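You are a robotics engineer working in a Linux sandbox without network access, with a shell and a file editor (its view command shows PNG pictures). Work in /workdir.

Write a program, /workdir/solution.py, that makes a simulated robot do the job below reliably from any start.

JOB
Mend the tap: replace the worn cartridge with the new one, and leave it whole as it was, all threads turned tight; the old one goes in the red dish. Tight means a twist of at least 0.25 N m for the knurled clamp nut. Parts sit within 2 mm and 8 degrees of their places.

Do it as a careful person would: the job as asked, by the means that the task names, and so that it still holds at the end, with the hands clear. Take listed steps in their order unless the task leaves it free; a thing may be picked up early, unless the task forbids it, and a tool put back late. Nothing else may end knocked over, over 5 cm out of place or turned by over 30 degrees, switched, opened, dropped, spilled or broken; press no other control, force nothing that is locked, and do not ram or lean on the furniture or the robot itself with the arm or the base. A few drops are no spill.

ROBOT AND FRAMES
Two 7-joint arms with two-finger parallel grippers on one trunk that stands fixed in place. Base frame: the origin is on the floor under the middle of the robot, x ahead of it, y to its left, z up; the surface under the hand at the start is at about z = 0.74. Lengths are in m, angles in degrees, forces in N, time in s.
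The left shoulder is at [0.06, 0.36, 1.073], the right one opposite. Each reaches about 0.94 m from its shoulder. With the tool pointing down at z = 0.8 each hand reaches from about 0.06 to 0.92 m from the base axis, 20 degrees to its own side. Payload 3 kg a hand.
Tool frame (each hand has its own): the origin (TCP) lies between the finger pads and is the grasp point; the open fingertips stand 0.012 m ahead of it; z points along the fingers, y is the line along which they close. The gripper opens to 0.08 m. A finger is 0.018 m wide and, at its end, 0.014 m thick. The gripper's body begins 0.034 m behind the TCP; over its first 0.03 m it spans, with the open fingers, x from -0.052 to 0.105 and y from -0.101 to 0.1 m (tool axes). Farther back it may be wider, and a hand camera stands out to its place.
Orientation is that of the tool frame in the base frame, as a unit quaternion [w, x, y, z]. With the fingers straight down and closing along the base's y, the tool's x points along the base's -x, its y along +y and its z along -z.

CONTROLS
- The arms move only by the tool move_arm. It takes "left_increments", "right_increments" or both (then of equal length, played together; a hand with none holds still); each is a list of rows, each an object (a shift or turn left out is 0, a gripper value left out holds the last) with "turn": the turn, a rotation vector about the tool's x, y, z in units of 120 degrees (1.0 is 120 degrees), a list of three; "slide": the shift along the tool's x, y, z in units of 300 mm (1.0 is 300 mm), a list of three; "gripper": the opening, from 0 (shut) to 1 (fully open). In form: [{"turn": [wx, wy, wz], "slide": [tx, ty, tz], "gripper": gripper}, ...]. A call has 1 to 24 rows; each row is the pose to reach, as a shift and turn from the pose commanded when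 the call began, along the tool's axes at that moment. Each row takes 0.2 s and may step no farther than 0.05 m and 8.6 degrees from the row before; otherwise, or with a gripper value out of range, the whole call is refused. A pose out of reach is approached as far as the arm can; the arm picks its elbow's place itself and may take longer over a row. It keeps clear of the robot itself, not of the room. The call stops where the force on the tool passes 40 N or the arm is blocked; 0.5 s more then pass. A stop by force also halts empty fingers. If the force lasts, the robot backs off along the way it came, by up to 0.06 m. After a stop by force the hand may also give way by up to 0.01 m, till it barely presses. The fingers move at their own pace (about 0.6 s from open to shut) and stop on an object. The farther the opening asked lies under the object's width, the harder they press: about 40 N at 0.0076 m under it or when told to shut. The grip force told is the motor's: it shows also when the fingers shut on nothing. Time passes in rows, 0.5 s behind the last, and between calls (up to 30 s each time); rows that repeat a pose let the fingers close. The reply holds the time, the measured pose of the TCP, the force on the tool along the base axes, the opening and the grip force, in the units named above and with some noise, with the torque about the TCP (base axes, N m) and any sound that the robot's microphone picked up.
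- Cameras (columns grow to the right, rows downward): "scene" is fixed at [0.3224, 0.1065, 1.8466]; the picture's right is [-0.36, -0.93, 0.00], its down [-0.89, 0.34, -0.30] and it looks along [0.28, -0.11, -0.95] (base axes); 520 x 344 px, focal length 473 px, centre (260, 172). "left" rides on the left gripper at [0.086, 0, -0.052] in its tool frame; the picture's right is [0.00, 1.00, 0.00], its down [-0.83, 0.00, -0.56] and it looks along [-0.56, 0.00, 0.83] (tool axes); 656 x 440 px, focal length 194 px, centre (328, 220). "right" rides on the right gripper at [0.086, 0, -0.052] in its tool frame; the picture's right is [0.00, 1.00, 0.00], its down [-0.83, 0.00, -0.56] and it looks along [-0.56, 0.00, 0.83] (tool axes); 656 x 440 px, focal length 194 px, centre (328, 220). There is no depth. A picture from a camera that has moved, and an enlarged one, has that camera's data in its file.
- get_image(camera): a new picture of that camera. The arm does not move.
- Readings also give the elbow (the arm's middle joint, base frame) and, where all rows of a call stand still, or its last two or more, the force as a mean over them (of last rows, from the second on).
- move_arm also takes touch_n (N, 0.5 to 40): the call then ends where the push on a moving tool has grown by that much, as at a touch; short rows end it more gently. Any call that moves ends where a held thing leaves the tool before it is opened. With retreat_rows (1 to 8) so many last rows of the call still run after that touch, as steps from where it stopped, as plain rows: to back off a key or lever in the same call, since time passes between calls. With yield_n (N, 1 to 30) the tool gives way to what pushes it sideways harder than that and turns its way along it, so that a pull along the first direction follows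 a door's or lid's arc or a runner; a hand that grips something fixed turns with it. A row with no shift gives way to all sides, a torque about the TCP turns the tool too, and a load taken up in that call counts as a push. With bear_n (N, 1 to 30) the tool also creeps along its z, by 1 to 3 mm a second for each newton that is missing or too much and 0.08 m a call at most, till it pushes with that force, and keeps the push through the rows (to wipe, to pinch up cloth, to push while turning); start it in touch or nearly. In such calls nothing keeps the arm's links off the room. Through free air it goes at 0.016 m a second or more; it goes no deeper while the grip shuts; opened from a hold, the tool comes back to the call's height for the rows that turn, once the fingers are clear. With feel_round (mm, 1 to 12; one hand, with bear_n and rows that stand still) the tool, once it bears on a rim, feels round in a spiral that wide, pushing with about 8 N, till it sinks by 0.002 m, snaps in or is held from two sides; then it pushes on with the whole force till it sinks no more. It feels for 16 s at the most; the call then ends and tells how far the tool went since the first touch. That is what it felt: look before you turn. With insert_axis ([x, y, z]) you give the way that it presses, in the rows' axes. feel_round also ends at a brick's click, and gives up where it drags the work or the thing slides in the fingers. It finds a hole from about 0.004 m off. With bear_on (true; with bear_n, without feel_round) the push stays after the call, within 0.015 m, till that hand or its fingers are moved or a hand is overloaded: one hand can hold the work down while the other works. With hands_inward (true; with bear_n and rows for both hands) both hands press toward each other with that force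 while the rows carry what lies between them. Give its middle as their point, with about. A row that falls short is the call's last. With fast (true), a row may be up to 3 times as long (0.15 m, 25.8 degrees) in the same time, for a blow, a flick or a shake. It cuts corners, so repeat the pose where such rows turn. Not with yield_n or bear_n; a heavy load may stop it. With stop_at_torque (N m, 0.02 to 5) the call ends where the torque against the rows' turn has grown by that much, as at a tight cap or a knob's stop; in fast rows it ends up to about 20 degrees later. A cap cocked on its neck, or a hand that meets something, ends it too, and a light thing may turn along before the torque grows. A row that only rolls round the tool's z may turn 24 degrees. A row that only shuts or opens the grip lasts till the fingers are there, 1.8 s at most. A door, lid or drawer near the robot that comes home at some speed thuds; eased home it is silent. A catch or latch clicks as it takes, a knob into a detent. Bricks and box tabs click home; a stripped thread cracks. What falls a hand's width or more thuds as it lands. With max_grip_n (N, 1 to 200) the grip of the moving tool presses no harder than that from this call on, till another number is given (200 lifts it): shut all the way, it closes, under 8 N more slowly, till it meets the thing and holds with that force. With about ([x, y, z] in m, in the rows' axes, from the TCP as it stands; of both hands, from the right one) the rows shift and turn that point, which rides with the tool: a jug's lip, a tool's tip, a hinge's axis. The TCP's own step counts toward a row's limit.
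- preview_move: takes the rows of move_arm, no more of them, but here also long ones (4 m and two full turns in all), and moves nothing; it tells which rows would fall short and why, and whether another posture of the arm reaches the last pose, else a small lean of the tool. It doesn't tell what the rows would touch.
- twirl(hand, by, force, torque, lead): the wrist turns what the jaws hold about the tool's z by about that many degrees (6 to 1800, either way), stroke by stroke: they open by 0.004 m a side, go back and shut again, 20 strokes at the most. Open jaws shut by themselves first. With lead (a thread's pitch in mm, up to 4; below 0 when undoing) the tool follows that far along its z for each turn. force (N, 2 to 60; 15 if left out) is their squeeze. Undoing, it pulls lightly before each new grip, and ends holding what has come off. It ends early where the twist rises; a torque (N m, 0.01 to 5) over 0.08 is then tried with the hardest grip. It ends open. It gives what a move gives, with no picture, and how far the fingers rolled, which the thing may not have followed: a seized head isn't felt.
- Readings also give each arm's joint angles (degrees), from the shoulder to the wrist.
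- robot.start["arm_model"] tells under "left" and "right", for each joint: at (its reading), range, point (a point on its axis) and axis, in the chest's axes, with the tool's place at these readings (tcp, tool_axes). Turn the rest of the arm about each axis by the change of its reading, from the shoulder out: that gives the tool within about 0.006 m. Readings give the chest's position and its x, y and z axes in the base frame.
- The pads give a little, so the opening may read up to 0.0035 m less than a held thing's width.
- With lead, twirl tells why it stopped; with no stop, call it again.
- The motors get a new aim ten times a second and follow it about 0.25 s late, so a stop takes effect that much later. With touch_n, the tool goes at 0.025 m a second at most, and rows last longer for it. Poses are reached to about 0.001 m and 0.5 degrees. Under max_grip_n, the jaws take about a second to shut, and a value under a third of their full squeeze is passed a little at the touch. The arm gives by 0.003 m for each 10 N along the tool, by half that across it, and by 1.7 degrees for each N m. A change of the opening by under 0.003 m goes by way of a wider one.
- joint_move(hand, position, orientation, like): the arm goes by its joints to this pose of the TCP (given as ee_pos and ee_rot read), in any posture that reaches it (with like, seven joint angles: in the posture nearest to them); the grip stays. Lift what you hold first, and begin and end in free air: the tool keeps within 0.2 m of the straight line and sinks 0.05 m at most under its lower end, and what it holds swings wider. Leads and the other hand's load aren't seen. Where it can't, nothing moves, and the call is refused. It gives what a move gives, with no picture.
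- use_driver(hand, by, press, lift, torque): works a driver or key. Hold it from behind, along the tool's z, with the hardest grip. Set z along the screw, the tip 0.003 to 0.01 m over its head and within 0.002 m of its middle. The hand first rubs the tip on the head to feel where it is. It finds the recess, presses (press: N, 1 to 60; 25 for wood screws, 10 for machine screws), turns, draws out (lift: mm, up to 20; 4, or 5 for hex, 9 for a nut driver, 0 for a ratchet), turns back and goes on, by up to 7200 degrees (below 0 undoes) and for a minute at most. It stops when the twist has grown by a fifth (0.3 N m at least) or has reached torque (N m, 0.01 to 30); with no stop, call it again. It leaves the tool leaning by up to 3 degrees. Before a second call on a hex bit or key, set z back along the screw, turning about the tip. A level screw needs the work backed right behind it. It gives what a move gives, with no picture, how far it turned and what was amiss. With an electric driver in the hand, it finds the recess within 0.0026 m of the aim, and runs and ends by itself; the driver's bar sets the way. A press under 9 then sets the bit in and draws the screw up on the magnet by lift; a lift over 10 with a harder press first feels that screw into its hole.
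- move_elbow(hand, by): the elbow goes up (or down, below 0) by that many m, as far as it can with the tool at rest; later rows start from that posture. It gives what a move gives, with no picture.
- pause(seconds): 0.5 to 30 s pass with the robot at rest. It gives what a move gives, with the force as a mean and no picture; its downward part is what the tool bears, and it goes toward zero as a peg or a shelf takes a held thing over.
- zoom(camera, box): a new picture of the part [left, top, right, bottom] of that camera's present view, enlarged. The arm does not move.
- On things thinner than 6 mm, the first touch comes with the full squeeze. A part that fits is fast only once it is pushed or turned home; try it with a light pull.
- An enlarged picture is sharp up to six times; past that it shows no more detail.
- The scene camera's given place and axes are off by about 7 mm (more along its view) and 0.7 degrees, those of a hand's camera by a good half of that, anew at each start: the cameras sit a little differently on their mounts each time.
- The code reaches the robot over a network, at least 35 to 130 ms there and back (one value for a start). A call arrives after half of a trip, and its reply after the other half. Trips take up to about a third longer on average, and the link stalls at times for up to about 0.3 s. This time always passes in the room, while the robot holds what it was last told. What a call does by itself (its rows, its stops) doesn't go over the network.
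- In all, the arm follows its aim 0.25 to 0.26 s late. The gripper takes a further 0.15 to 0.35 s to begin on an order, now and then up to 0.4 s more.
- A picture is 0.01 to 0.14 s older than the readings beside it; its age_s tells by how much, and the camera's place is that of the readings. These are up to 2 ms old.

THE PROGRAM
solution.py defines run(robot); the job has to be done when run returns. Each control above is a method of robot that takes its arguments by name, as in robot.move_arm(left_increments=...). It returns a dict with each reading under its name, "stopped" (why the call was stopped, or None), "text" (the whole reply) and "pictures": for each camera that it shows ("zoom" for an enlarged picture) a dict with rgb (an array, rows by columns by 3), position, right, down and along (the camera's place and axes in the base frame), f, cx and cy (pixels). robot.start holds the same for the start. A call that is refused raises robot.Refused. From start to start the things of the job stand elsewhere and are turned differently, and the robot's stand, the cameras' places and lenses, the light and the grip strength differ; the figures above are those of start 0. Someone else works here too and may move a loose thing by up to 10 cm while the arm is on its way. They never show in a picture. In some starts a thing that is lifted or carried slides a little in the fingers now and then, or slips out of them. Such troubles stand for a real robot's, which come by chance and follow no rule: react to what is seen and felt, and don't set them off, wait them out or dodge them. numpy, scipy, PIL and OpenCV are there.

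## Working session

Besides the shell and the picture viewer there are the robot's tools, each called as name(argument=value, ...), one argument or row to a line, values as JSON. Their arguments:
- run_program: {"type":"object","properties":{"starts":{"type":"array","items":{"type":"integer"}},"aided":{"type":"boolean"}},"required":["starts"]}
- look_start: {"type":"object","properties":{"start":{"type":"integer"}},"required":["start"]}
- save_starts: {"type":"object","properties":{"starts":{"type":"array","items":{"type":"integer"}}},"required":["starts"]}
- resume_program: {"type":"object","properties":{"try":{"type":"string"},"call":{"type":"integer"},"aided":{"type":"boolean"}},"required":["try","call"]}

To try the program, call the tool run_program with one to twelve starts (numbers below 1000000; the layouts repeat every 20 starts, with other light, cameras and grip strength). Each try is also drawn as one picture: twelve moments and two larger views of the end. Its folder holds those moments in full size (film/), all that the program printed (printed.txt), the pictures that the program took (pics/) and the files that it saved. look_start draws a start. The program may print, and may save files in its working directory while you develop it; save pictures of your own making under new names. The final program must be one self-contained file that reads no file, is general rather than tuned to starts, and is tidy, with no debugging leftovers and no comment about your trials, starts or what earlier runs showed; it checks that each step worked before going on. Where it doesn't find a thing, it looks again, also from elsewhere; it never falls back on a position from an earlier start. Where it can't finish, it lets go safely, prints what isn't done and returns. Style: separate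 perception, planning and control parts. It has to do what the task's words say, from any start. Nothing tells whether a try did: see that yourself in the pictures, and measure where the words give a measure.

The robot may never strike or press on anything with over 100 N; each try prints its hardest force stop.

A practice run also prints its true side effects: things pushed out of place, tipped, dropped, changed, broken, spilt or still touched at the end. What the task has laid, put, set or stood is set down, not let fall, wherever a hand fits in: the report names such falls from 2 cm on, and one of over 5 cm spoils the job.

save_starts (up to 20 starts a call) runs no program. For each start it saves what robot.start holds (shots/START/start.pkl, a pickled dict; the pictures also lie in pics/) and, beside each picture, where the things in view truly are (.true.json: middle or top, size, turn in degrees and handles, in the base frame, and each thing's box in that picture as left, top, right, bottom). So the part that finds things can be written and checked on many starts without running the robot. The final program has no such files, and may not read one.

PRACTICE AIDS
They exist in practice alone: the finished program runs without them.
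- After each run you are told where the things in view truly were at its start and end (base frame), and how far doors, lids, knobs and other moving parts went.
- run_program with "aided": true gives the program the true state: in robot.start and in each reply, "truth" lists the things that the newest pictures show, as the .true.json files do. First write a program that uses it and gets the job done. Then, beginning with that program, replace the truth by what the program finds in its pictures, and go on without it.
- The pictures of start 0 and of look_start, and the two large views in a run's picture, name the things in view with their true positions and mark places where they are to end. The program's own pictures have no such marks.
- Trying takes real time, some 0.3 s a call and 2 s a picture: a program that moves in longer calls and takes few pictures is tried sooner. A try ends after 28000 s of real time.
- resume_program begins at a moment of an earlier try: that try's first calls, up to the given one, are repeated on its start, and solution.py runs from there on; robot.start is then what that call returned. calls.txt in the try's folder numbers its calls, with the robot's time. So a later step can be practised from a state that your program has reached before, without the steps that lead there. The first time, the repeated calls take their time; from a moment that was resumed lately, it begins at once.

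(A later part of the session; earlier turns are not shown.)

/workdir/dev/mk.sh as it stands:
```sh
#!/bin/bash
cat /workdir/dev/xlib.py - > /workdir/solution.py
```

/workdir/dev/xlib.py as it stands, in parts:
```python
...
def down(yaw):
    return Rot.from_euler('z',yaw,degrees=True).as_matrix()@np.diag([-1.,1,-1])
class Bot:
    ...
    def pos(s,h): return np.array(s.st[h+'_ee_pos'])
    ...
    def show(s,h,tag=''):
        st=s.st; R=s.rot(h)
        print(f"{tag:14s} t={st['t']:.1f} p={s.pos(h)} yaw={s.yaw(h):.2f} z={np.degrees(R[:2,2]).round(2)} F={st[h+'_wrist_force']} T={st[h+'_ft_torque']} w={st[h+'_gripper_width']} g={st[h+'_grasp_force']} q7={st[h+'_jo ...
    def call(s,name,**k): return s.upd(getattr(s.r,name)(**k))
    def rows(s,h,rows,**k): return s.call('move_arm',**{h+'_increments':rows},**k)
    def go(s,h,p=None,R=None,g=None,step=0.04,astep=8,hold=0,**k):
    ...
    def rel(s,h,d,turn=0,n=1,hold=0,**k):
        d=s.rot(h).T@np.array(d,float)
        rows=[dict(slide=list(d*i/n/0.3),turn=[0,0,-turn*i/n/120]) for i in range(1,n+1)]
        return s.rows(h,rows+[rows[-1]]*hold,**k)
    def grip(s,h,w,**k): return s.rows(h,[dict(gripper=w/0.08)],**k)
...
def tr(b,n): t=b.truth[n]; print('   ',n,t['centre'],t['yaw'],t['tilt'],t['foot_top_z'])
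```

```bash
cd /workdir; cut -c1-170 runs/004_start0/calls.txt; cut -c1-200 runs/003_start0/printed.txt | head -40; ls runs/004_start0
```

```text
1 2.0 s move_arm
2 3.8 s move_arm
3 4.9 s move_arm
4 5.0 s zoom
5 7.4 s move_arm
6 7.5 s zoom
7 8.3 s move_arm
8 11.4 s move_arm
9 11.5 s zoom
10 13.4 s move_arm
11 15.0 s pause
12 16.4 s move_arm
13 17.9 s move_arm
14 19.3 s move_arm
15 20.7 s move_arm
16 22.1 s move_arm
17 23.6 s move_arm
18 25.0 s move_arm
19 26.4 s move_arm
20 27.6 s move_arm
21 27.9 s zoom
22 29.5 s move_arm
23 31.1 s move_arm
24 33.4 s move_arm
25 34.6 s move_arm
26 36.0 s move_arm
27 36.1 s get_image
28 36.2 s zoom
29 38.7 s move_arm
30 40.3 s move_arm
31 40.4 s zoom
32 44.2 s move_arm
33 44.4 s zoom
34 46.1 s move_arm
35 47.7 s pause
36 49.4 s move_arm
37 50.8 s move_arm
38 52.2 s move_arm
39 53.6 s move_arm
40 55.1 s move_arm
41 58.1 s move_arm
42 58.2 s get_image
43 58.4 s zoom
t: 2.0
left_ee_pos: [0.5079, 0.4518, 1.1502]
left_ee_rot: [0.001, 0.001, 1.0, -0.001]
left_wrist_force: [0.8, -0.1, 0.9]
left_ft_torque: [0.03, 0.02, -0.03]
left_gripper_width: 0.0797
left_grasp_force: 0.0
left_joint angles: [-0.5, -18.7, -9.9, 126.6, -3.2, 71.8, -9.0]
left_elbow: [0.0344, 0.3748, 1.3982]
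right_ee_pos: [0.6259, -0.232, 1.1391]
right_ee_rot: [0.0, 0.0, 1.0, 0.0]
right_wrist_force: [0.4, 0.4, 0.1]
right_ft_torque: [0.0, 0.0, 0.02]
right_gripper_width: 0.0801
right_grasp_force: 0.1
right_joint angles: [7.8, 3.4, 5.1, 104.1, -0.3, 72.5, 13.0]
right_elbow: [0.1585, -0.3354, 1.3827]
left joints allow a turn about the tool's z of: [250.0, -130.0]
chest position: [-0.0, -0.0003, 1.073]
chest axes: [[1.0, 0.0001, 0.0], [-0.0001, 1.0, 0.0001], [0.0, -0.0001, 1.0]] dict_keys([]) 1.9269766807556152
               t=3.8 p=[ 0.623  -0.0468  1.0003] yaw=-0.11 z=[-0.   -0.11] F=[0.4, -0.9, 0.2] T=[0.02, -0.03, -0.01] w=0.0801 g=0.0 q7=32.3 stop=None
               t=4.9 p=[ 0.6244 -0.0466  0.9491] yaw=-0.00 z=[0. 0.] F=[0.0, 0.6, -0.1] T=[0.0, -0.03, -0.02] w=0.0801 g=0.1 q7=32.7 stop=None
               t=7.4 p=[ 0.6251 -0.0475  0.951 ] yaw=71.20 z=[0.09 0.07] F=[0.3, 0.8, -0.7] T=[-0.03, 0.01, 0.03] w=0.0801 g=0.1 q7=-34.9 stop=None
               t=8.4 p=[ 0.624  -0.0468  0.9499] yaw=71.04 z=[0.09 0.07] F=[-0.2, -1.0, 0.4] T=[0.0, 0.0, -0.01] w=0.0801 g=0.0 q7=-34.6 stop=None
               t=11.4 p=[ 0.6227 -0.0469  0.8907] yaw=71.04 z=[ 0.16 -0.03] F=[-0.9, -0.2, 0.7] T=[-0.01, 0.02, 0.01] w=0.0801 g=0.0 q7=-33.0 stop=None
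shut           t=13.3 p=[ 0.6238 -0.0473  0.8906] yaw=70.87 z=[-0.52  0.33] F=[4.9, 0.4, 0.0] T=[0.02, 0.22, 0.01] w=0.0417 g=40.0 q7=-33.6 stop=None
               t=14.9 p=[ 0.6238 -0.0473  0.8906] yaw=70.78 z=[-0.52  0.33] F=[4.0, -0.4, 0.2] T=[0.04, 0.28, 0.06] w=0.0417 g=39.5 q7=-33.5 stop=None
pull           t=16.4 p=[ 0.6238 -0.0473  0.8906] yaw=70.87 z=[-0.52  0.33] F=[5.5, 1.0, -6.0] T=[0.12, 0.17, 0.01] w=0.0417 g=40.0 q7=-33.5 stop=None
pull           t=17.8 p=[ 0.6233 -0.0474  0.8962] yaw=70.88 z=[-0.13  0.19] F=[3.9, -0.1, -2.5] T=[-0.02, -0.04, -0.03] w=0.0417 g=39.9 q7=-33.4 stop=None
pull           t=19.3 p=[ 0.6235 -0.0474  0.8999] yaw=70.88 z=[-0.13  0.19] F=[0.3, -0.2, -2.2] T=[0.02, 0.0, 0.0] w=0.0417 g=39.8 q7=-33.5 stop=None
pull           t=20.7 p=[ 0.624  -0.0468  0.9028] yaw=70.88 z=[-0.13  0.19] F=[0.0, -1.2, -1.1] T=[0.01, 0.0, 0.02] w=0.0417 g=39.7 q7=-33.6 stop=None
pull           t=22.1 p=[ 0.6236 -0.0467  0.9056] yaw=70.88 z=[-0.13  0.19] F=[0.2, -0.2, -0.8] T=[-0.01, -0.03, -0.03] w=0.0417 g=40.0 q7=-33.6 stop=None
pull           t=23.6 p=[ 0.6239 -0.0468  0.9084] yaw=70.88 z=[-0.13  0.19] F=[-0.6, 0.4, -0.9] T=[0.0, 0.0, 0.0] w=0.0417 g=40.0 q7=-33.7 stop=None
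pull           t=25.0 p=[ 0.6236 -0.0466  0.9122] yaw=70.88 z=[-0.13  0.19] F=[0.5, -0.9, -1.3] T=[0.02, 0.0, 0.01] w=0.0417 g=39.3 q7=-33.8 stop=None
pull           t=26.4 p=[ 0.6229 -0.0471  0.9148] yaw=70.88 z=[-0.13  0.19] F=[-0.1, -0.5, -0.8] T=[0.03, 0.03, -0.02] w=0.0417 g=39.4 q7=-33.9 stop=None
t: 26.4
left_ee_pos: [0.5078, 0.4513, 1.1498]
left_ee_rot: [0.0, 0.0, 1.0, 0.0]
left_wrist_force: [-0.4, -0.6, 0.1]
left_mean force: [0.22, -0.04, 0.11]
calls.txt
film
film.png
pics
printed.txt
solution.py
```

```bash
cd /workdir; dev/mk.sh <<'E'
import re
def run(robot):
    b=Bot(robot); h='right'
    def snd(r):
        for l in r['text'].split('\n'):
            if not re.match(r'(t:|left|right|chest|stops so)',l): print('      >>',l[:200])
    def pull(n=7):
        for i in range(n):
            r=b.rel(h,[0,0,0.002],hold=2); b.show(h,'  pull'); snd(r)
            if b.pos(h)[2]>0.864: break
    for F in (4,10,20):
        b.go(h,[0.624,-0.0471,0.88],down(0.3)); b.go(h,[0.624,-0.0471,0.875],down(0.3))
        r=b.rel(h,[0,0,-0.02],n=8,touch_n=4); b.show(h,'touch'); snd(r)
        r=b.rows(h,[{}]*12,bear_n=F); b.show(h,'bear%d'%F); snd(r)
        r=b.call('pause',seconds=0.5)
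        b.call('get_image',camera=h); tr(b,'chrome dome cover')
        b.rel(h,[0,0,F*0.0005],hold=2); b.show(h,'ease')
        pull(9)
E
```

```text
(no output)
```

resume_program(
  try="004_start0",
  call=41,
  aided=true,
)

```text
start 0: the program ran to its end; ended at 95 s after 29 calls; force stops 0; side effects: mixer dome is still touched; picture: runs/018_start0/film.png
truly, at the start (base frame, m): mixer tap middle [0.615, -0.073, 0.798], turned -109.0 degrees; new cartridge middle [0.51, 0.344, 0.777], turned -99.0 degrees; chrome dome cover middle [0.624, -0.047, 0.859], turned -109.0 degrees; tap lever middle [0.613, -0.08, 0.892], turned -109.0 degrees; mixer scrap top [0.663, -0.288, 0.744], turned -88.0 degrees; red dish middle [0.663, -0.288, 0.751], turned -88.0 degrees; grey parts tray middle [0.655, 0.255, 0.746], turned -90.0 degrees
truly, at the end (base frame, m): mixer tap middle [0.615, -0.073, 0.798], turned -109.0 degrees; new cartridge middle [0.51, 0.344, 0.777], turned -99.0 degrees; chrome dome cover middle [0.624, -0.047, 0.867], turned -109.0 degrees; knurled clamp nut middle [0.624, -0.047, 0.855], turned -109.0 degrees; tap lever middle [0.459, -0.133, 0.758], turned -109.0 degrees; worn cartridge middle [0.624, -0.047, 0.856], turned -109.0 degrees; mixer scrap top [0.663, -0.288, 0.744], turned -88.0 degrees; red dish middle [0.663, -0.288, 0.751], turned -88.0 degrees; tap leaflet middle [0.91, -0.007, 0.873], turned -93.0 degrees; grey parts tray middle [0.655, 0.255, 0.746], turned -90.0 degrees
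z=[-0.46 -0.  ] F=[-0.6, -0.4, -0.8] T=[-0.03, -0.02, -0.02] w=0.0556 g=38.3 q7=34.7 stop=stopped in row 3 (right hand): the force on the tool changed 
      >> stopped in row 3 (right hand): the force on the tool changed by as much as was asked; the commanded pose now lies on the row's line, as far along as the tool got
bear10         t=73.8 p=[ 0.6241 -0.047   0.8593] yaw=0.69 z=[-0.11 -0.  ] F=[-4.0, -1.8, 8.6] T=[-0.24, 0.0, -0.07] w=0.0556 g=38.6 q7=35.1 stop=None 
    chrome dome cover [0.625, -0.047, 0.86] -108.0 1 [0.847, 0.873]
ease           t=76.3 p=[ 0.6241 -0.047   0.8593] yaw=0.69 z=[-0.34 -0.  ] F=[-2.3, -2.8, 0.1] T=[0.0, -0.02, 0.03] w=0.0556 g=38.9 q7=35.0 stop=None 
  pull         t=77.5 p=[ 0.624  -0.047   0.8594] yaw=0.69 z=[-0.46 -0.  ] F=[-1.9, -2.8, -0.5] T=[0.0, -0.03, 0.01] w=0.0556 g=38.8 q7=35.0 stop=None 
  pull         t=78.8 p=[ 0.6239 -0.0468  0.8621] yaw=0.69 z=[-0.46 -0.  ] F=[-1.5, -2.9, -0.5] T=[0.0, 0.0, -0.02] w=0.0556 g=38.6 q7=35.0 stop=None 
  pull         t=80.0 p=[ 0.624  -0.0469  0.8646] yaw=0.69 z=[-0.46 -0.  ] F=[-0.8, -0.2, -0.4] T=[0.01, 0.02, 0.02] w=0.0556 g=38.8 q7=34.9 stop=None 
touch          t=84.1 p=[ 0.6241 -0.0472  0.8594] yaw=0.23 z=[0.11 0.  ] F=[-0.1, -0.4, -0.1] T=[0.04, 0.01, -0.02] w=0.0556 g=38.8 q7=35.6 stop=stopped in row 8 (right hand): the force on the tool changed 
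      >> stopped in row 8 (right hand): the force on the tool changed by as much as was asked; the commanded pose now lies on the row's line, as far along as the tool got
bear20         t=87.2 p=[ 0.6243 -0.0468  0.8594] yaw=0.23 z=[0.46 0.  ] F=[-5.5, -5.7, 21.2] T=[-0.09, 0.05, 0.05] w=0.0556 g=39.2 q7=35.7 stop=None 
    chrome dome cover [0.625, -0.047, 0.86] -109.0 1 [0.847, 0.873]
ease           t=89.7 p=[ 0.6236 -0.0472  0.8594] yaw=0.23 z=[0.11 0.  ] F=[-0.2, -0.2, 3.0] T=[0.05, 0.0, 0.04] w=0.0556 g=38.7 q7=35.6 stop=None 
  pull         t=90.9 p=[ 0.6235 -0.0474  0.8602] yaw=0.23 z=[ 0.11 -0.11] F=[-0.5, -0.3, 0.9] T=[-0.01, -0.01, 0.0] w=0.0556 g=38.8 q7=35.6 stop=None 
  pull         t=92.1 p=[ 0.6233 -0.0474  0.8624] yaw=0.23 z=[ 0.11 -0.11] F=[-0.5, -0.1, -0.2] T=[0.01, 0.0, -0.01] w=0.0556 g=38.9 q7=35.5 stop=None 
  pull         t=93.3 p=[ 0.6234 -0.0475  0.8639] yaw=0.23 z=[ 0.11 -0.11] F=[0.2, 0.0, 0.1] T=[0.01, 0.0, 0.01] w=0.0556 g=38.6 q7=35.5 stop=None 
  pull         t=94.6 p=[ 0.6235 -0.0473  0.8658] yaw=0.23 z=[ 0.11 -0.11] F=[-0.3, -0.9, -0.5] T=[-0.01, 0.02, -0.03] w=0.0556 g=38.8 q7=35.5 stop=None
```

```bash
cd /workdir; dev/mk.sh <<'E'
import re
def run(robot):
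    b=Bot(robot); h='right'
    def snd(r):
        for l in r['text'].split('\n'):
            if not re.match(r'(t:|left|right|chest|stops so|stopped)',l): print('      >>',l[:200])
    def pull(n=7):
        for i in range(n):
            r=b.rel(h,[0,0,0.0015],hold=2); b.show(h,'  pull'); snd(r)
            if b.pos(h)[2]>0.895: break
    for F in (3,10,20):
        b.go(h,[0.6238,-0.0471,0.90],down(71)); b.go(h,[0.6238,-0.0471,0.897],down(71))
        r=b.rel(h,[0,0,-0.012],n=8,touch_n=3); b.show(h,'touch'); snd(r)
        r=b.rows(h,[{}]*12,bear_n=F); b.show(h,'bear%d'%F); snd(r)
        r=b.call('pause',seconds=0.5)
        b.call('get_image',camera=h); tr(b,'tap lever')
        b.rel(h,[0,0,F*0.0004],hold=2); b.show(h,'ease')
        pull(9)
E
```

```text
(no output)
```

resume_program(
  try="004_start0",
  call=19,
  aided=true,
)

```text
start 0: the program ran to its end; ended at 70 s after 34 calls; force stops 0; side effects: mixer lever is still touched; picture: runs/019_start0/film.png
truly, at the start (base frame, m): mixer tap middle [0.615, -0.073, 0.798], turned -109.0 degrees; new cartridge middle [0.51, 0.344, 0.777], turned -99.0 degrees; chrome dome cover middle [0.624, -0.047, 0.859], turned -109.0 degrees; tap lever middle [0.613, -0.08, 0.892], turned -109.0 degrees; mixer scrap top [0.663, -0.288, 0.744], turned -88.0 degrees; red dish middle [0.663, -0.288, 0.751], turned -88.0 degrees; grey parts tray middle [0.655, 0.255, 0.746], turned -90.0 degrees
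truly, at the end (base frame, m): mixer tap middle [0.615, -0.073, 0.798], turned -109.0 degrees; new cartridge middle [0.51, 0.344, 0.777], turned -99.0 degrees; chrome dome cover middle [0.624, -0.047, 0.859], turned -109.0 degrees; tap lever middle [0.613, -0.08, 0.898], turned -109.0 degrees; mixer scrap top [0.663, -0.288, 0.744], turned -88.0 degrees; red dish middle [0.663, -0.288, 0.751], turned -88.0 degrees; tap leaflet middle [0.91, -0.007, 0.873], turned -93.0 degrees; grey parts tray middle [0.655, 0.255, 0.746], turned -90.0 degrees
[-3.6, -3.4, 8.0] T=[0.03, 0.25, 0.04] w=0.0415 g=40.2 q7=-33.3 stop=None 
    tap lever [0.613, -0.08, 0.892] -109.0 0 [0.874, 0.91]
ease           t=48.2 p=[ 0.624  -0.0468  0.8908] yaw=70.88 z=[-0.23  0.12] F=[0.0, -1.8, 3.2] T=[0.11, 0.16, -0.02] w=0.0415 g=39.9 q7=-33.3 stop=None 
  pull         t=49.6 p=[ 0.624  -0.0468  0.8908] yaw=70.88 z=[-0.23  0.12] F=[1.1, -0.4, 0.6] T=[0.1, 0.13, -0.01] w=0.0415 g=40.1 q7=-33.3 stop=None 
  pull         t=50.9 p=[ 0.624  -0.0468  0.8908] yaw=70.88 z=[-0.23  0.12] F=[0.6, -0.3, -5.5] T=[0.14, 0.12, 0.02] w=0.0415 g=39.8 q7=-33.3 stop=None 
  pull         t=52.1 p=[ 0.624  -0.0468  0.8908] yaw=71.04 z=[-0.23  0.12] F=[0.1, 0.3, -8.9] T=[0.1, 0.07, 0.08] w=0.0415 g=40.1 q7=-33.3 stop=None 
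  pull         t=53.3 p=[ 0.6236 -0.0468  0.895 ] yaw=70.88 z=[-0.03 -0.16] F=[0.8, 1.2, -0.4] T=[0.0, -0.02, -0.02] w=0.0415 g=40.1 q7=-33.2 stop=None {'heard': 'pop'}
      >> heard: pop
  pull         t=54.5 p=[ 0.6239 -0.047   0.8962] yaw=70.88 z=[-0.03 -0.16] F=[0.0, 0.1, -1.4] T=[0.04, -0.02, 0.01] w=0.0415 g=40.6 q7=-33.2 stop=None 
touch          t=58.2 p=[ 0.624  -0.0469  0.891 ] yaw=71.04 z=[-0.32  0.05] F=[0.4, -0.9, -1.6] T=[0.09, 0.06, 0.0] w=0.0415 g=40.3 q7=-33.3 stop=stopped in row 7 (right hand): the force on the tool changed {'heard': 'snap'}
      >> heard: snap
bear20         t=61.2 p=[ 0.624  -0.0469  0.891 ] yaw=71.04 z=[-0.23  0.12] F=[-6.1, -4.1, 19.4] T=[0.0, 0.33, 0.02] w=0.0415 g=40.4 q7=-33.3 stop=None 
    tap lever [0.613, -0.08, 0.892] -109.0 0 [0.874, 0.91]
ease           t=63.7 p=[ 0.624  -0.0469  0.891 ] yaw=70.88 z=[-0.23  0.12] F=[-0.9, -1.8, 4.1] T=[0.09, 0.14, 0.01] w=0.0415 g=40.0 q7=-33.3 stop=None 
  pull         t=64.9 p=[ 0.624  -0.0469  0.891 ] yaw=70.88 z=[-0.23  0.12] F=[-0.6, -0.6, 2.9] T=[0.05, 0.11, 0.06] w=0.0415 g=40.1 q7=-33.3 stop=None 
  pull         t=66.1 p=[ 0.624  -0.0469  0.891 ] yaw=70.88 z=[-0.23  0.12] F=[0.3, -0.1, -2.8] T=[0.07, 0.09, 0.03] w=0.0415 g=40.0 q7=-33.3 stop=None 
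  pull         t=67.4 p=[ 0.624  -0.0469  0.891 ] yaw=70.88 z=[-0.23  0.12] F=[1.0, -0.3, -5.3] T=[0.07, 0.1, -0.03] w=0.0415 g=40.0 q7=-33.3 stop=None 
  pull         t=68.6 p=[ 0.6241 -0.0468  0.8947] yaw=70.88 z=[-0.09 -0.07] F=[-0.5, -0.1, -0.9] T=[0.0, 0.01, -0.01] w=0.0415 g=39.8 q7=-33.2 stop=None {'heard': 'pop'}
      >> heard: pop
  pull         t=69.9 p=[ 0.624  -0.0471  0.8962] yaw=70.88 z=[-0.09 -0.07] F=[-0.2, -0.4, -1.2] T=[0.05, 0.02, -0.03] w=0.0415 g=40.0 q7=-33.2 stop=None
```

```bash
cd /workdir; cut -c1-200 runs/019_start0/printed.txt
```

```text
touch          t=30.1 p=[ 0.6241 -0.0469  0.8907] yaw=70.88 z=[-0.29  0.21] F=[-0.2, -0.2, -1.9] T=[0.04, 0.06, 0.03] w=0.0415 g=39.4 q7=-33.5 stop=stopped in row 7 (right hand): the force on the tool
      >> heard: snap
bear3          t=33.1 p=[ 0.6241 -0.0469  0.8907] yaw=70.88 z=[-0.29  0.21] F=[-1.2, 0.1, 2.6] T=[0.04, 0.13, 0.02] w=0.0415 g=39.8 q7=-33.5 stop=None 
    tap lever [0.613, -0.08, 0.892] -109.0 0 [0.874, 0.91]
ease           t=35.5 p=[ 0.6241 -0.0469  0.8907] yaw=70.87 z=[-0.36  0.31] F=[0.8, -0.8, 0.6] T=[0.06, 0.09, -0.02] w=0.0415 g=40.7 q7=-33.5 stop=None 
  pull         t=36.8 p=[ 0.6241 -0.0469  0.8907] yaw=70.87 z=[-0.36  0.31] F=[0.4, 0.2, -6.1] T=[0.0, 0.05, 0.01] w=0.0415 g=40.3 q7=-33.5 stop=None 
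  pull         t=38.0 p=[ 0.6241 -0.0469  0.8907] yaw=70.87 z=[-0.36  0.31] F=[0.8, 0.7, -9.1] T=[0.02, 0.02, 0.04] w=0.0415 g=40.5 q7=-33.5 stop=None 
  pull         t=39.2 p=[ 0.6239 -0.0473  0.8955] yaw=70.88 z=[-0.2   0.28] F=[-0.2, -0.4, -2.2] T=[-0.02, 0.0, 0.01] w=0.0415 g=39.9 q7=-33.5 stop=None {'heard': 'pop'}
      >> heard: pop
touch          t=42.8 p=[ 0.624  -0.0469  0.8908] yaw=70.88 z=[-0.23  0.12] F=[1.6, -0.7, -3.9] T=[0.12, 0.16, 0.0] w=0.0415 g=40.5 q7=-33.3 stop=stopped in row 6 (right hand): the force on the tool c
      >> heard: snap
bear10         t=45.8 p=[ 0.624  -0.0469  0.8908] yaw=70.88 z=[-0.23  0.12] F=[-3.6, -3.4, 8.0] T=[0.03, 0.25, 0.04] w=0.0415 g=40.2 q7=-33.3 stop=None 
    tap lever [0.613, -0.08, 0.892] -109.0 0 [0.874, 0.91]
ease           t=48.2 p=[ 0.624  -0.0468  0.8908] yaw=70.88 z=[-0.23  0.12] F=[0.0, -1.8, 3.2] T=[0.11, 0.16, -0.02] w=0.0415 g=39.9 q7=-33.3 stop=None 
  pull         t=49.6 p=[ 0.624  -0.0468  0.8908] yaw=70.88 z=[-0.23  0.12] F=[1.1, -0.4, 0.6] T=[0.1, 0.13, -0.01] w=0.0415 g=40.1 q7=-33.3 stop=None 
  pull         t=50.9 p=[ 0.624  -0.0468  0.8908] yaw=70.88 z=[-0.23  0.12] F=[0.6, -0.3, -5.5] T=[0.14, 0.12, 0.02] w=0.0415 g=39.8 q7=-33.3 stop=None 
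  pull         t=52.1 p=[ 0.624  -0.0468  0.8908] yaw=71.04 z=[-0.23  0.12] F=[0.1, 0.3, -8.9] T=[0.1, 0.07, 0.08] w=0.0415 g=40.1 q7=-33.3 stop=None 
  pull         t=53.3 p=[ 0.6236 -0.0468  0.895 ] yaw=70.88 z=[-0.03 -0.16] F=[0.8, 1.2, -0.4] T=[0.0, -0.02, -0.02] w=0.0415 g=40.1 q7=-33.2 stop=None {'heard': 'pop'}
      >> heard: pop
  pull         t=54.5 p=[ 0.6239 -0.047   0.8962] yaw=70.88 z=[-0.03 -0.16] F=[0.0, 0.1, -1.4] T=[0.04, -0.02, 0.01] w=0.0415 g=40.6 q7=-33.2 stop=None 
touch          t=58.2 p=[ 0.624  -0.0469  0.891 ] yaw=71.04 z=[-0.32  0.05] F=[0.4, -0.9, -1.6] T=[0.09, 0.06, 0.0] w=0.0415 g=40.3 q7=-33.3 stop=stopped in row 7 (right hand): the force on the tool c
      >> heard: snap
bear20         t=61.2 p=[ 0.624  -0.0469  0.891 ] yaw=71.04 z=[-0.23  0.12] F=[-6.1, -4.1, 19.4] T=[0.0, 0.33, 0.02] w=0.0415 g=40.4 q7=-33.3 stop=None 
    tap lever [0.613, -0.08, 0.892] -109.0 0 [0.874, 0.91]
ease           t=63.7 p=[ 0.624  -0.0469  0.891 ] yaw=70.88 z=[-0.23  0.12] F=[-0.9, -1.8, 4.1] T=[0.09, 0.14, 0.01] w=0.0415 g=40.0 q7=-33.3 stop=None 
  pull         t=64.9 p=[ 0.624  -0.0469  0.891 ] yaw=70.88 z=[-0.23  0.12] F=[-0.6, -0.6, 2.9] T=[0.05, 0.11, 0.06] w=0.0415 g=40.1 q7=-33.3 stop=None 
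  pull         t=66.1 p=[ 0.624  -0.0469  0.891 ] yaw=70.88 z=[-0.23  0.12] F=[0.3, -0.1, -2.8] T=[0.07, 0.09, 0.03] w=0.0415 g=40.0 q7=-33.3 stop=None 
  pull         t=67.4 p=[ 0.624  -0.0469  0.891 ] yaw=70.88 z=[-0.23  0.12] F=[1.0, -0.3, -5.3] T=[0.07, 0.1, -0.03] w=0.0415 g=40.0 q7=-33.3 stop=None 
  pull         t=68.6 p=[ 0.6241 -0.0468  0.8947] yaw=70.88 z=[-0.09 -0.07] F=[-0.5, -0.1, -0.9] T=[0.0, 0.01, -0.01] w=0.0415 g=39.8 q7=-33.2 stop=None {'heard': 'pop'}
      >> heard: pop
  pull         t=69.9 p=[ 0.624  -0.0471  0.8962] yaw=70.88 z=[-0.09 -0.07] F=[-0.2, -0.4, -1.2] T=[0.05, 0.02, -0.03] w=0.0415 g=40.0 q7=-33.2 stop=None 
```

```bash
cd /workdir; dev/mk.sh <<'E'
import re
def run(robot):
    b=Bot(robot); h='right'
    for i in range(6):
        r=b.rel(h,[0,0,0.0015],hold=2); b.show(h,'  pull')
    b.call('get_image',camera=h); tr(b,'chrome dome cover')
    b.go(h,[0.624,-0.0471,0.866],down(0.3))
    r=b.rel(h,[0,0,-0.012],n=8,touch_n=4); b.show(h,'touch')
    r=b.rows(h,[{}]*8,bear_n=6); b.show(h,'bear')
    for i in range(8):
        r=b.rel(h,[0,0,0],turn=-10,n=3,hold=2,bear_n=6); b.show(h,'  cw')
    b.call('get_image',camera=h); tr(b,'chrome dome cover')
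    for i in range(7):
        r=b.rel(h,[0,0,0.0015],hold=2); b.show(h,'  pull')
E
```

```text
(no output)
```

resume_program(
  try="004_start0",
  call=35,
  aided=true,
)

```text
start 0: the program ran to its end; ended at 82 s after 26 calls; force stops 0; side effects: mixer dome is still touched; picture: runs/020_start0/film.png
truly, at the start (base frame, m): mixer tap middle [0.615, -0.073, 0.798], turned -109.0 degrees; new cartridge middle [0.51, 0.344, 0.777], turned -99.0 degrees; chrome dome cover middle [0.624, -0.047, 0.859], turned -109.0 degrees; tap lever middle [0.613, -0.08, 0.892], turned -109.0 degrees; mixer scrap top [0.663, -0.288, 0.744], turned -88.0 degrees; red dish middle [0.663, -0.288, 0.751], turned -88.0 degrees; grey parts tray middle [0.655, 0.255, 0.746], turned -90.0 degrees
truly, at the end (base frame, m): mixer tap middle [0.615, -0.073, 0.798], turned -109.0 degrees; new cartridge middle [0.51, 0.344, 0.777], turned -99.0 degrees; chrome dome cover middle [0.624, -0.047, 0.868], turned 171.0 degrees; knurled clamp nut middle [0.624, -0.047, 0.855], turned -109.0 degrees; tap lever middle [0.459, -0.133, 0.758], turned -109.0 degrees; worn cartridge middle [0.624, -0.047, 0.856], turned -109.0 degrees; mixer scrap top [0.663, -0.288, 0.744], turned -88.0 degrees; red dish middle [0.663, -0.288, 0.751], turned -88.0 degrees; tap leaflet middle [0.91, -0.007, 0.873], turned -93.0 degrees; grey parts tray middle [0.655, 0.255, 0.746], turned -90.0 degrees
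 t=59.7 p=[ 0.6239 -0.0468  0.8592] yaw=0.23 z=[ 0.   -0.11] F=[-8.5, -6.3, 6.3] T=[-0.16, 0.05, 0.0] w=0.0554 g=39.1 q7=35.9 stop=None 
  cw           t=61.3 p=[ 0.6242 -0.0468  0.8592] yaw=-9.29 z=[-0.01 -0.11] F=[-7.7, -5.9, 7.1] T=[-0.14, 0.06, 0.1] w=0.0554 g=38.6 q7=44.4 stop=None 
  cw           t=63.0 p=[ 0.6242 -0.0471  0.8593] yaw=-19.58 z=[ 0.23 -0.04] F=[-4.4, -6.5, 4.0] T=[-0.11, 0.01, 0.09] w=0.0554 g=38.5 q7=53.8 stop=None 
  cw           t=64.6 p=[ 0.6241 -0.0465  0.8593] yaw=-29.55 z=[0. 0.] F=[-6.3, -3.3, 7.0] T=[-0.16, 0.1, 0.04] w=0.0554 g=38.7 q7=62.7 stop=None 
  cw           t=66.2 p=[ 0.6244 -0.047   0.8593] yaw=-39.77 z=[-0.07  0.15] F=[-3.2, -5.2, 6.5] T=[-0.16, 0.09, 0.07] w=0.0554 g=39.0 q7=71.7 stop=None 
  cw           t=67.8 p=[ 0.6243 -0.0471  0.8592] yaw=-49.54 z=[-0.2  -0.16] F=[-3.3, -4.0, 5.3] T=[-0.11, 0.1, 0.09] w=0.0554 g=38.2 q7=80.7 stop=None 
  cw           t=69.5 p=[ 0.6244 -0.0468  0.8593] yaw=-59.59 z=[ 0.1  -0.06] F=[0.6, -1.5, 4.4] T=[-0.1, 0.15, 0.04] w=0.0554 g=38.4 q7=89.9 stop=None 
  cw           t=71.1 p=[ 0.6244 -0.0468  0.8591] yaw=-69.80 z=[-0.38 -0.15] F=[-1.7, -2.5, 7.7] T=[-0.1, 0.23, 0.05] w=0.0554 g=38.8 q7=98.9 stop=None 
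  cw           t=72.7 p=[ 0.6242 -0.047   0.8591] yaw=-79.70 z=[-0.48 -0.04] F=[0.9, -1.7, 5.6] T=[-0.02, 0.07, 0.05] w=0.0554 g=38.5 q7=107.7 stop=None 
    chrome dome cover [0.624, -0.047, 0.86] 171.0 1 [0.847, 0.873]
  pull         t=74.1 p=[ 0.6243 -0.0469  0.8591] yaw=-79.70 z=[-0.48 -0.04] F=[0.1, -0.8, 3.4] T=[-0.03, 0.04, 0.03] w=0.0554 g=39.3 q7=107.7 stop=None 
  pull         t=75.3 p=[ 0.6242 -0.0472  0.8592] yaw=-79.70 z=[-0.4  -0.12] F=[2.5, 0.4, -0.8] T=[0.03, 0.0, 0.04] w=0.0554 g=39.0 q7=107.6 stop=None 
  pull         t=76.5 p=[ 0.6236 -0.0469  0.8608] yaw=-79.70 z=[-0.48 -0.04] F=[0.3, 0.3, -0.3] T=[-0.01, -0.01, -0.01] w=0.0554 g=38.3 q7=107.7 stop=None 
  pull         t=77.8 p=[ 0.6238 -0.0468  0.8631] yaw=-79.70 z=[-0.48 -0.04] F=[0.3, -0.8, 0.3] T=[0.02, 0.0, 0.02] w=0.0554 g=39.0 q7=107.7 stop=None 
  pull         t=79.0 p=[ 0.6238 -0.0468  0.864 ] yaw=-79.70 z=[-0.48 -0.04] F=[-0.9, -0.2, -0.4] T=[0.02, 0.01, 0.01] w=0.0554 g=38.3 q7=107.7 stop=None 
  pull         t=80.2 p=[ 0.6238 -0.0471  0.8661] yaw=-79.70 z=[-0.48 -0.04] F=[0.1, 0.0, 0.2] T=[-0.01, 0.01, -0.01] w=0.0554 g=38.8 q7=107.8 stop=None 
  pull         t=81.5 p=[ 0.6236 -0.047   0.8669] yaw=-79.70 z=[-0.48 -0.04] F=[-0.3, 0.2, -0.2] T=[-0.01, 0.01, 0.0] w=0.0554 g=38.9 q7=107.8 stop=None
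```

```bash
cd /workdir; cut -c1-230 runs/020_start0/printed.txt
```

```text
  pull         t=48.7 p=[ 0.6235 -0.0472  0.8589] yaw=0.23 z=[0.23 0.23] F=[-1.2, -2.4, -0.6] T=[0.22, 0.01, 0.05] w=0.0555 g=40.4 q7=35.8 stop=None 
  pull         t=49.9 p=[ 0.6235 -0.0472  0.8589] yaw=0.23 z=[0.23 0.23] F=[-1.1, -2.9, -6.7] T=[0.09, -0.03, 0.05] w=0.0555 g=40.5 q7=35.8 stop=None 
  pull         t=51.1 p=[ 0.6235 -0.0472  0.8589] yaw=0.23 z=[0.23 0.23] F=[0.7, -3.5, -10.4] T=[0.06, 0.0, 0.03] w=0.0555 g=39.8 q7=35.8 stop=None 
  pull         t=52.4 p=[ 0.6235 -0.0472  0.859 ] yaw=0.11 z=[0.11 0.11] F=[0.4, -2.8, -14.6] T=[-0.03, 0.0, -0.05] w=0.0555 g=39.4 q7=35.9 stop=None 
  pull         t=53.6 p=[ 0.6239 -0.0466  0.8688] yaw=0.34 z=[0.46 0.35] F=[-4.0, -3.0, 0.7] T=[-0.05, 0.06, 0.01] w=0.0554 g=38.8 q7=35.7 stop=None 
  pull         t=54.9 p=[ 0.6239 -0.0466  0.8688] yaw=0.34 z=[0.34 0.34] F=[-5.5, -3.5, -0.3] T=[-0.04, 0.05, 0.04] w=0.0554 g=38.8 q7=35.7 stop=None 
    chrome dome cover [0.624, -0.047, 0.87] -109.0 0 [0.857, 0.882]
touch          t=57.5 p=[ 0.624  -0.0468  0.8645] yaw=0.34 z=[-0.    0.11] F=[-4.8, -3.1, -0.7] T=[0.04, -0.01, -0.02] w=0.0554 g=38.6 q7=35.6 stop=stopped in row 5 (right hand): the force on the tool changed 
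bear           t=59.7 p=[ 0.6239 -0.0468  0.8592] yaw=0.23 z=[ 0.   -0.11] F=[-8.5, -6.3, 6.3] T=[-0.16, 0.05, 0.0] w=0.0554 g=39.1 q7=35.9 stop=None 
  cw           t=61.3 p=[ 0.6242 -0.0468  0.8592] yaw=-9.29 z=[-0.01 -0.11] F=[-7.7, -5.9, 7.1] T=[-0.14, 0.06, 0.1] w=0.0554 g=38.6 q7=44.4 stop=None 
  cw           t=63.0 p=[ 0.6242 -0.0471  0.8593] yaw=-19.58 z=[ 0.23 -0.04] F=[-4.4, -6.5, 4.0] T=[-0.11, 0.01, 0.09] w=0.0554 g=38.5 q7=53.8 stop=None 
  cw           t=64.6 p=[ 0.6241 -0.0465  0.8593] yaw=-29.55 z=[0. 0.] F=[-6.3, -3.3, 7.0] T=[-0.16, 0.1, 0.04] w=0.0554 g=38.7 q7=62.7 stop=None 
  cw           t=66.2 p=[ 0.6244 -0.047   0.8593] yaw=-39.77 z=[-0.07  0.15] F=[-3.2, -5.2, 6.5] T=[-0.16, 0.09, 0.07] w=0.0554 g=39.0 q7=71.7 stop=None 
  cw           t=67.8 p=[ 0.6243 -0.0471  0.8592] yaw=-49.54 z=[-0.2  -0.16] F=[-3.3, -4.0, 5.3] T=[-0.11, 0.1, 0.09] w=0.0554 g=38.2 q7=80.7 stop=None 
  cw           t=69.5 p=[ 0.6244 -0.0468  0.8593] yaw=-59.59 z=[ 0.1  -0.06] F=[0.6, -1.5, 4.4] T=[-0.1, 0.15, 0.04] w=0.0554 g=38.4 q7=89.9 stop=None 
  cw           t=71.1 p=[ 0.6244 -0.0468  0.8591] yaw=-69.80 z=[-0.38 -0.15] F=[-1.7, -2.5, 7.7] T=[-0.1, 0.23, 0.05] w=0.0554 g=38.8 q7=98.9 stop=None 
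  cw           t=72.7 p=[ 0.6242 -0.047   0.8591] yaw=-79.70 z=[-0.48 -0.04] F=[0.9, -1.7, 5.6] T=[-0.02, 0.07, 0.05] w=0.0554 g=38.5 q7=107.7 stop=None 
    chrome dome cover [0.624, -0.047, 0.86] 171.0 1 [0.847, 0.873]
  pull         t=74.1 p=[ 0.6243 -0.0469  0.8591] yaw=-79.70 z=[-0.48 -0.04] F=[0.1, -0.8, 3.4] T=[-0.03, 0.04, 0.03] w=0.0554 g=39.3 q7=107.7 stop=None 
  pull         t=75.3 p=[ 0.6242 -0.0472  0.8592] yaw=-79.70 z=[-0.4  -0.12] F=[2.5, 0.4, -0.8] T=[0.03, 0.0, 0.04] w=0.0554 g=39.0 q7=107.6 stop=None 
  pull         t=76.5 p=[ 0.6236 -0.0469  0.8608] yaw=-79.70 z=[-0.48 -0.04] F=[0.3, 0.3, -0.3] T=[-0.01, -0.01, -0.01] w=0.0554 g=38.3 q7=107.7 stop=None 
  pull         t=77.8 p=[ 0.6238 -0.0468  0.8631] yaw=-79.70 z=[-0.48 -0.04] F=[0.3, -0.8, 0.3] T=[0.02, 0.0, 0.02] w=0.0554 g=39.0 q7=107.7 stop=None 
  pull         t=79.0 p=[ 0.6238 -0.0468  0.864 ] yaw=-79.70 z=[-0.48 -0.04] F=[-0.9, -0.2, -0.4] T=[0.02, 0.01, 0.01] w=0.0554 g=38.3 q7=107.7 stop=None 
  pull         t=80.2 p=[ 0.6238 -0.0471  0.8661] yaw=-79.70 z=[-0.48 -0.04] F=[0.1, 0.0, 0.2] T=[-0.01, 0.01, -0.01] w=0.0554 g=38.8 q7=107.8 stop=None 
  pull         t=81.5 p=[ 0.6236 -0.047   0.8669] yaw=-79.70 z=[-0.48 -0.04] F=[-0.3, 0.2, -0.2] T=[-0.01, 0.01, 0.0] w=0.0554 g=38.9 q7=107.8 stop=None 
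```

```bash
cd /workdir; dev/mk.sh <<'E'
import re
def run(robot):
    b=Bot(robot); h='right'
    for i in range(8):
        r=b.rel(h,[0,0,0],turn=1.5,n=1,hold=2); b.show(h,'  ccw')
    b.call('get_image',camera=h); tr(b,'chrome dome cover'); tr(b,'mixer tap')
    for i in range(6):
        r=b.rel(h,[0,0,0],turn=25,n=4,hold=2); b.show(h,'  ccw')
    b.call('get_image',camera=h); tr(b,'chrome dome cover'); tr(b,'mixer tap')
    for i in range(5):
        r=b.rel(h,[0,0,0.001],hold=2); b.show(h,'  pull')
    b.call('get_image',camera=h); tr(b,'chrome dome cover'); tr(b,'mixer tap')
E
```

```text
(no output)
```

resume_program(
  try="004_start0",
  call=35,
  aided=true,
)

```text
start 0: the program ran to its end; ended at 74 s after 22 calls; force stops 1, the hardest at 40 N; side effects: mixer dome is still touched; picture: runs/021_start0/film.png
truly, at the start (base frame, m): mixer tap middle [0.615, -0.073, 0.798], turned -109.0 degrees; new cartridge middle [0.51, 0.344, 0.777], turned -99.0 degrees; chrome dome cover middle [0.624, -0.047, 0.859], turned -109.0 degrees; tap lever middle [0.613, -0.08, 0.892], turned -109.0 degrees; mixer scrap top [0.663, -0.288, 0.744], turned -88.0 degrees; red dish middle [0.663, -0.288, 0.751], turned -88.0 degrees; grey parts tray middle [0.655, 0.255, 0.746], turned -90.0 degrees
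truly, at the end (base frame, m): mixer tap middle [0.615, -0.073, 0.798], turned -109.0 degrees; new cartridge middle [0.51, 0.344, 0.777], turned -99.0 degrees; chrome dome cover middle [0.624, -0.047, 0.864], turned 37.0 degrees; tap lever middle [0.459, -0.133, 0.758], turned -109.0 degrees; worn cartridge middle [0.624, -0.047, 0.856], turned -109.0 degrees; mixer scrap top [0.663, -0.288, 0.744], turned -88.0 degrees; red dish middle [0.663, -0.288, 0.751], turned -88.0 degrees; tap leaflet middle [0.91, -0.007, 0.873], turned -93.0 degrees; grey parts tray middle [0.655, 0.255, 0.746], turned -90.0 degrees
aw=9.06 z=[0.32 0.26] F=[-1.1, -3.8, -0.2] T=[0.02, -0.02, -0.17] w=0.0555 g=39.6 q7=27.8 stop=None 
  ccw          t=56.0 p=[ 0.6235 -0.0473  0.859 ] yaw=10.55 z=[0.22 0.14] F=[-0.4, -4.3, 0.4] T=[0.0, 0.0, -0.03] w=0.0555 g=39.0 q7=26.4 stop=None 
  ccw          t=57.3 p=[ 0.6237 -0.0472  0.8589] yaw=12.17 z=[0.34 0.04] F=[0.2, -4.4, 0.5] T=[-0.06, -0.01, -0.01] w=0.0556 g=39.3 q7=25.1 stop=None 
    chrome dome cover [0.624, -0.047, 0.86] -97.0 0 [0.847, 0.872]
    mixer tap [0.615, -0.073, 0.798] -109.0 0 [0.74, 0.857]
  ccw          t=59.2 p=[ 0.624  -0.047   0.8591] yaw=36.98 z=[0.36 0.  ] F=[1.6, -2.4, 0.6] T=[-0.05, -0.03, 0.03] w=0.0555 g=38.9 q7=2.5 stop=None 
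  ccw          t=60.5 p=[ 0.6238 -0.0472  0.86  ] yaw=46.77 z=[0.32 0.14] F=[0.1, -0.8, -0.2] T=[-0.02, 0.02, 0.0] w=0.055 g=38.3 q7=-6.5 stop=stopped in row 3 (right hand): the force on the tool passed  
  ccw          t=62.3 p=[ 0.6242 -0.0472  0.86  ] yaw=71.45 z=[0.19 0.13] F=[-0.9, -0.1, -0.1] T=[-0.01, -0.02, -0.02] w=0.055 g=37.9 q7=-29.0 stop=None 
  ccw          t=64.1 p=[ 0.6241 -0.0471  0.8601] yaw=96.32 z=[0.23 0.26] F=[0.3, -0.3, 0.1] T=[-0.01, -0.01, -0.01] w=0.055 g=38.1 q7=-51.7 stop=None 
  ccw          t=65.9 p=[ 0.6244 -0.0474  0.86  ] yaw=121.69 z=[0.37 0.19] F=[0.5, -0.9, -0.1] T=[0.01, 0.01, 0.01] w=0.055 g=37.6 q7=-74.6 stop=None 
  ccw          t=67.8 p=[ 0.624  -0.0469  0.8601] yaw=146.53 z=[0.43 0.23] F=[-0.1, -0.6, 0.3] T=[0.02, 0.03, -0.02] w=0.055 g=37.7 q7=-97.1 stop=None 
    chrome dome cover [0.624, -0.047, 0.86] 37.0 1 [0.847, 0.873]
    mixer tap [0.615, -0.073, 0.798] -109.0 0 [0.74, 0.857]
  pull         t=69.1 p=[ 0.624  -0.0469  0.8601] yaw=146.39 z=[0.43 0.23] F=[0.5, -0.3, -0.7] T=[-0.02, -0.01, 0.01] w=0.055 g=38.5 q7=-97.1 stop=None 
  pull         t=70.4 p=[ 0.6243 -0.0469  0.8608] yaw=146.39 z=[0.46 0.34] F=[0.5, -0.3, 0.1] T=[0.01, 0.03, 0.05] w=0.055 g=38.7 q7=-97.1 stop=None 
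  pull         t=71.6 p=[ 0.6242 -0.047   0.8621] yaw=146.39 z=[0.46 0.34] F=[0.3, -0.1, 0.1] T=[-0.02, 0.0, 0.0] w=0.055 g=38.1 q7=-97.2 stop=None 
  pull         t=72.8 p=[ 0.6242 -0.0469  0.8632] yaw=146.39 z=[0.46 0.34] F=[0.3, 0.4, 0.5] T=[-0.03, 0.02, 0.0] w=0.055 g=38.1 q7=-97.2 stop=None 
  pull         t=74.1 p=[ 0.6242 -0.047   0.864 ] yaw=146.39 z=[0.46 0.34] F=[-0.1, -0.7, -0.4] T=[-0.02, -0.04, 0.0] w=0.055 g=38.2 q7=-97.2 stop=None 
    chrome dome cover [0.624, -0.047, 0.864] 37.0 1 [0.851, 0.877]
    mixer tap [0.615, -0.073, 0.798] -109.0 0 [0.74, 0.857]
```

```bash
cd /workdir; cut -c1-230 runs/021_start0/printed.txt
```

```text
  ccw          t=48.7 p=[ 0.6238 -0.0472  0.8589] yaw=0.80 z=[0.23 0.23] F=[-0.5, -2.8, 1.5] T=[0.03, 0.01, -0.47] w=0.0556 g=39.8 q7=35.3 stop=None 
  ccw          t=49.9 p=[ 0.6236 -0.0472  0.8589] yaw=2.06 z=[0.22 0.23] F=[-0.9, -3.3, 0.3] T=[0.0, 0.0, -0.51] w=0.0556 g=40.0 q7=34.3 stop=None 
  ccw          t=51.1 p=[ 0.6243 -0.0472  0.8588] yaw=3.55 z=[0.23 0.12] F=[0.2, -2.6, 0.5] T=[-0.04, 0.01, -0.45] w=0.0556 g=39.9 q7=32.8 stop=None 
  ccw          t=52.4 p=[ 0.6236 -0.0472  0.8589] yaw=5.39 z=[0.22 0.13] F=[2.0, -2.1, 0.1] T=[0.05, -0.02, -0.35] w=0.0556 g=40.2 q7=31.2 stop=None 
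  ccw          t=53.6 p=[ 0.624  -0.0471  0.8589] yaw=6.88 z=[0.23 0.01] F=[-0.1, -2.2, 1.6] T=[-0.07, 0.04, -0.3] w=0.0555 g=39.5 q7=29.8 stop=None 
  ccw          t=54.8 p=[ 0.6234 -0.0473  0.859 ] yaw=9.06 z=[0.32 0.26] F=[-1.1, -3.8, -0.2] T=[0.02, -0.02, -0.17] w=0.0555 g=39.6 q7=27.8 stop=None 
  ccw          t=56.0 p=[ 0.6235 -0.0473  0.859 ] yaw=10.55 z=[0.22 0.14] F=[-0.4, -4.3, 0.4] T=[0.0, 0.0, -0.03] w=0.0555 g=39.0 q7=26.4 stop=None 
  ccw          t=57.3 p=[ 0.6237 -0.0472  0.8589] yaw=12.17 z=[0.34 0.04] F=[0.2, -4.4, 0.5] T=[-0.06, -0.01, -0.01] w=0.0556 g=39.3 q7=25.1 stop=None 
    chrome dome cover [0.624, -0.047, 0.86] -97.0 0 [0.847, 0.872]
    mixer tap [0.615, -0.073, 0.798] -109.0 0 [0.74, 0.857]
  ccw          t=59.2 p=[ 0.624  -0.047   0.8591] yaw=36.98 z=[0.36 0.  ] F=[1.6, -2.4, 0.6] T=[-0.05, -0.03, 0.03] w=0.0555 g=38.9 q7=2.5 stop=None 
  ccw          t=60.5 p=[ 0.6238 -0.0472  0.86  ] yaw=46.77 z=[0.32 0.14] F=[0.1, -0.8, -0.2] T=[-0.02, 0.02, 0.0] w=0.055 g=38.3 q7=-6.5 stop=stopped in row 3 (right hand): the force on the tool passed  
  ccw          t=62.3 p=[ 0.6242 -0.0472  0.86  ] yaw=71.45 z=[0.19 0.13] F=[-0.9, -0.1, -0.1] T=[-0.01, -0.02, -0.02] w=0.055 g=37.9 q7=-29.0 stop=None 
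  ccw          t=64.1 p=[ 0.6241 -0.0471  0.8601] yaw=96.32 z=[0.23 0.26] F=[0.3, -0.3, 0.1] T=[-0.01, -0.01, -0.01] w=0.055 g=38.1 q7=-51.7 stop=None 
  ccw          t=65.9 p=[ 0.6244 -0.0474  0.86  ] yaw=121.69 z=[0.37 0.19] F=[0.5, -0.9, -0.1] T=[0.01, 0.01, 0.01] w=0.055 g=37.6 q7=-74.6 stop=None 
  ccw          t=67.8 p=[ 0.624  -0.0469  0.8601] yaw=146.53 z=[0.43 0.23] F=[-0.1, -0.6, 0.3] T=[0.02, 0.03, -0.02] w=0.055 g=37.7 q7=-97.1 stop=None 
    chrome dome cover [0.624, -0.047, 0.86] 37.0 1 [0.847, 0.873]
    mixer tap [0.615, -0.073, 0.798] -109.0 0 [0.74, 0.857]
  pull         t=69.1 p=[ 0.624  -0.0469  0.8601] yaw=146.39 z=[0.43 0.23] F=[0.5, -0.3, -0.7] T=[-0.02, -0.01, 0.01] w=0.055 g=38.5 q7=-97.1 stop=None 
  pull         t=70.4 p=[ 0.6243 -0.0469  0.8608] yaw=146.39 z=[0.46 0.34] F=[0.5, -0.3, 0.1] T=[0.01, 0.03, 0.05] w=0.055 g=38.7 q7=-97.1 stop=None 
  pull         t=71.6 p=[ 0.6242 -0.047   0.8621] yaw=146.39 z=[0.46 0.34] F=[0.3, -0.1, 0.1] T=[-0.02, 0.0, 0.0] w=0.055 g=38.1 q7=-97.2 stop=None 
  pull         t=72.8 p=[ 0.6242 -0.0469  0.8632] yaw=146.39 z=[0.46 0.34] F=[0.3, 0.4, 0.5] T=[-0.03, 0.02, 0.0] w=0.055 g=38.1 q7=-97.2 stop=None 
  pull         t=74.1 p=[ 0.6242 -0.047   0.864 ] yaw=146.39 z=[0.46 0.34] F=[-0.1, -0.7, -0.4] T=[-0.02, -0.04, 0.0] w=0.055 g=38.2 q7=-97.2 stop=None 
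    chrome dome cover [0.624, -0.047, 0.864] 37.0 1 [0.851, 0.877]
    mixer tap [0.615, -0.073, 0.798] -109.0 0 [0.74, 0.857]
```

```bash
cd /workdir; dev/mk.sh <<'E'
import re
def run(robot):
    b=Bot(robot); h='right'
    for k in range(3): b.go(h,[0.624,-0.0471,0.8615],down(0.3),step=0.01); b.show(h,'at')
    b.grip(h,0); b.show(h,'shut')
    for i in range(6):
        r=b.rel(h,[0,0,0.0015],hold=2); b.show(h,'  pull')
    b.call('get_image',camera=h); tr(b,'chrome dome cover'); tr(b,'mixer tap')
    b.go(h,[0.624,-0.0471,0.93],down(0.3)); b.go(h,[0.52,0.05,0.93],down(0.3)); b.go(h,[0.52,0.05,0.765],down(0.3))
    b.rel(h,[0,0,-0.02],n=8,touch_n=3); b.show(h,'down'); b.grip(h,0.08); b.rel(h,[0,0,0.17],n=5)
    b.go(h,[0.624,-0.0471,0.925],down(0.3))
    for k in range(3): b.go(h,[0.624,-0.0471,0.862],down(0.3),step=0.01); b.show(h,'at')
    b.grip(h,0); b.show(h,'shut')
    for i in range(12):
        r=b.rel(h,[0,0,0],turn=1.5,n=1,hold=2); b.show(h,'  ccw')
    b.call('get_image',camera=h); tr(b,'knurled clamp nut'); tr(b,'mixer tap')
E
```

```text
(no output)
```

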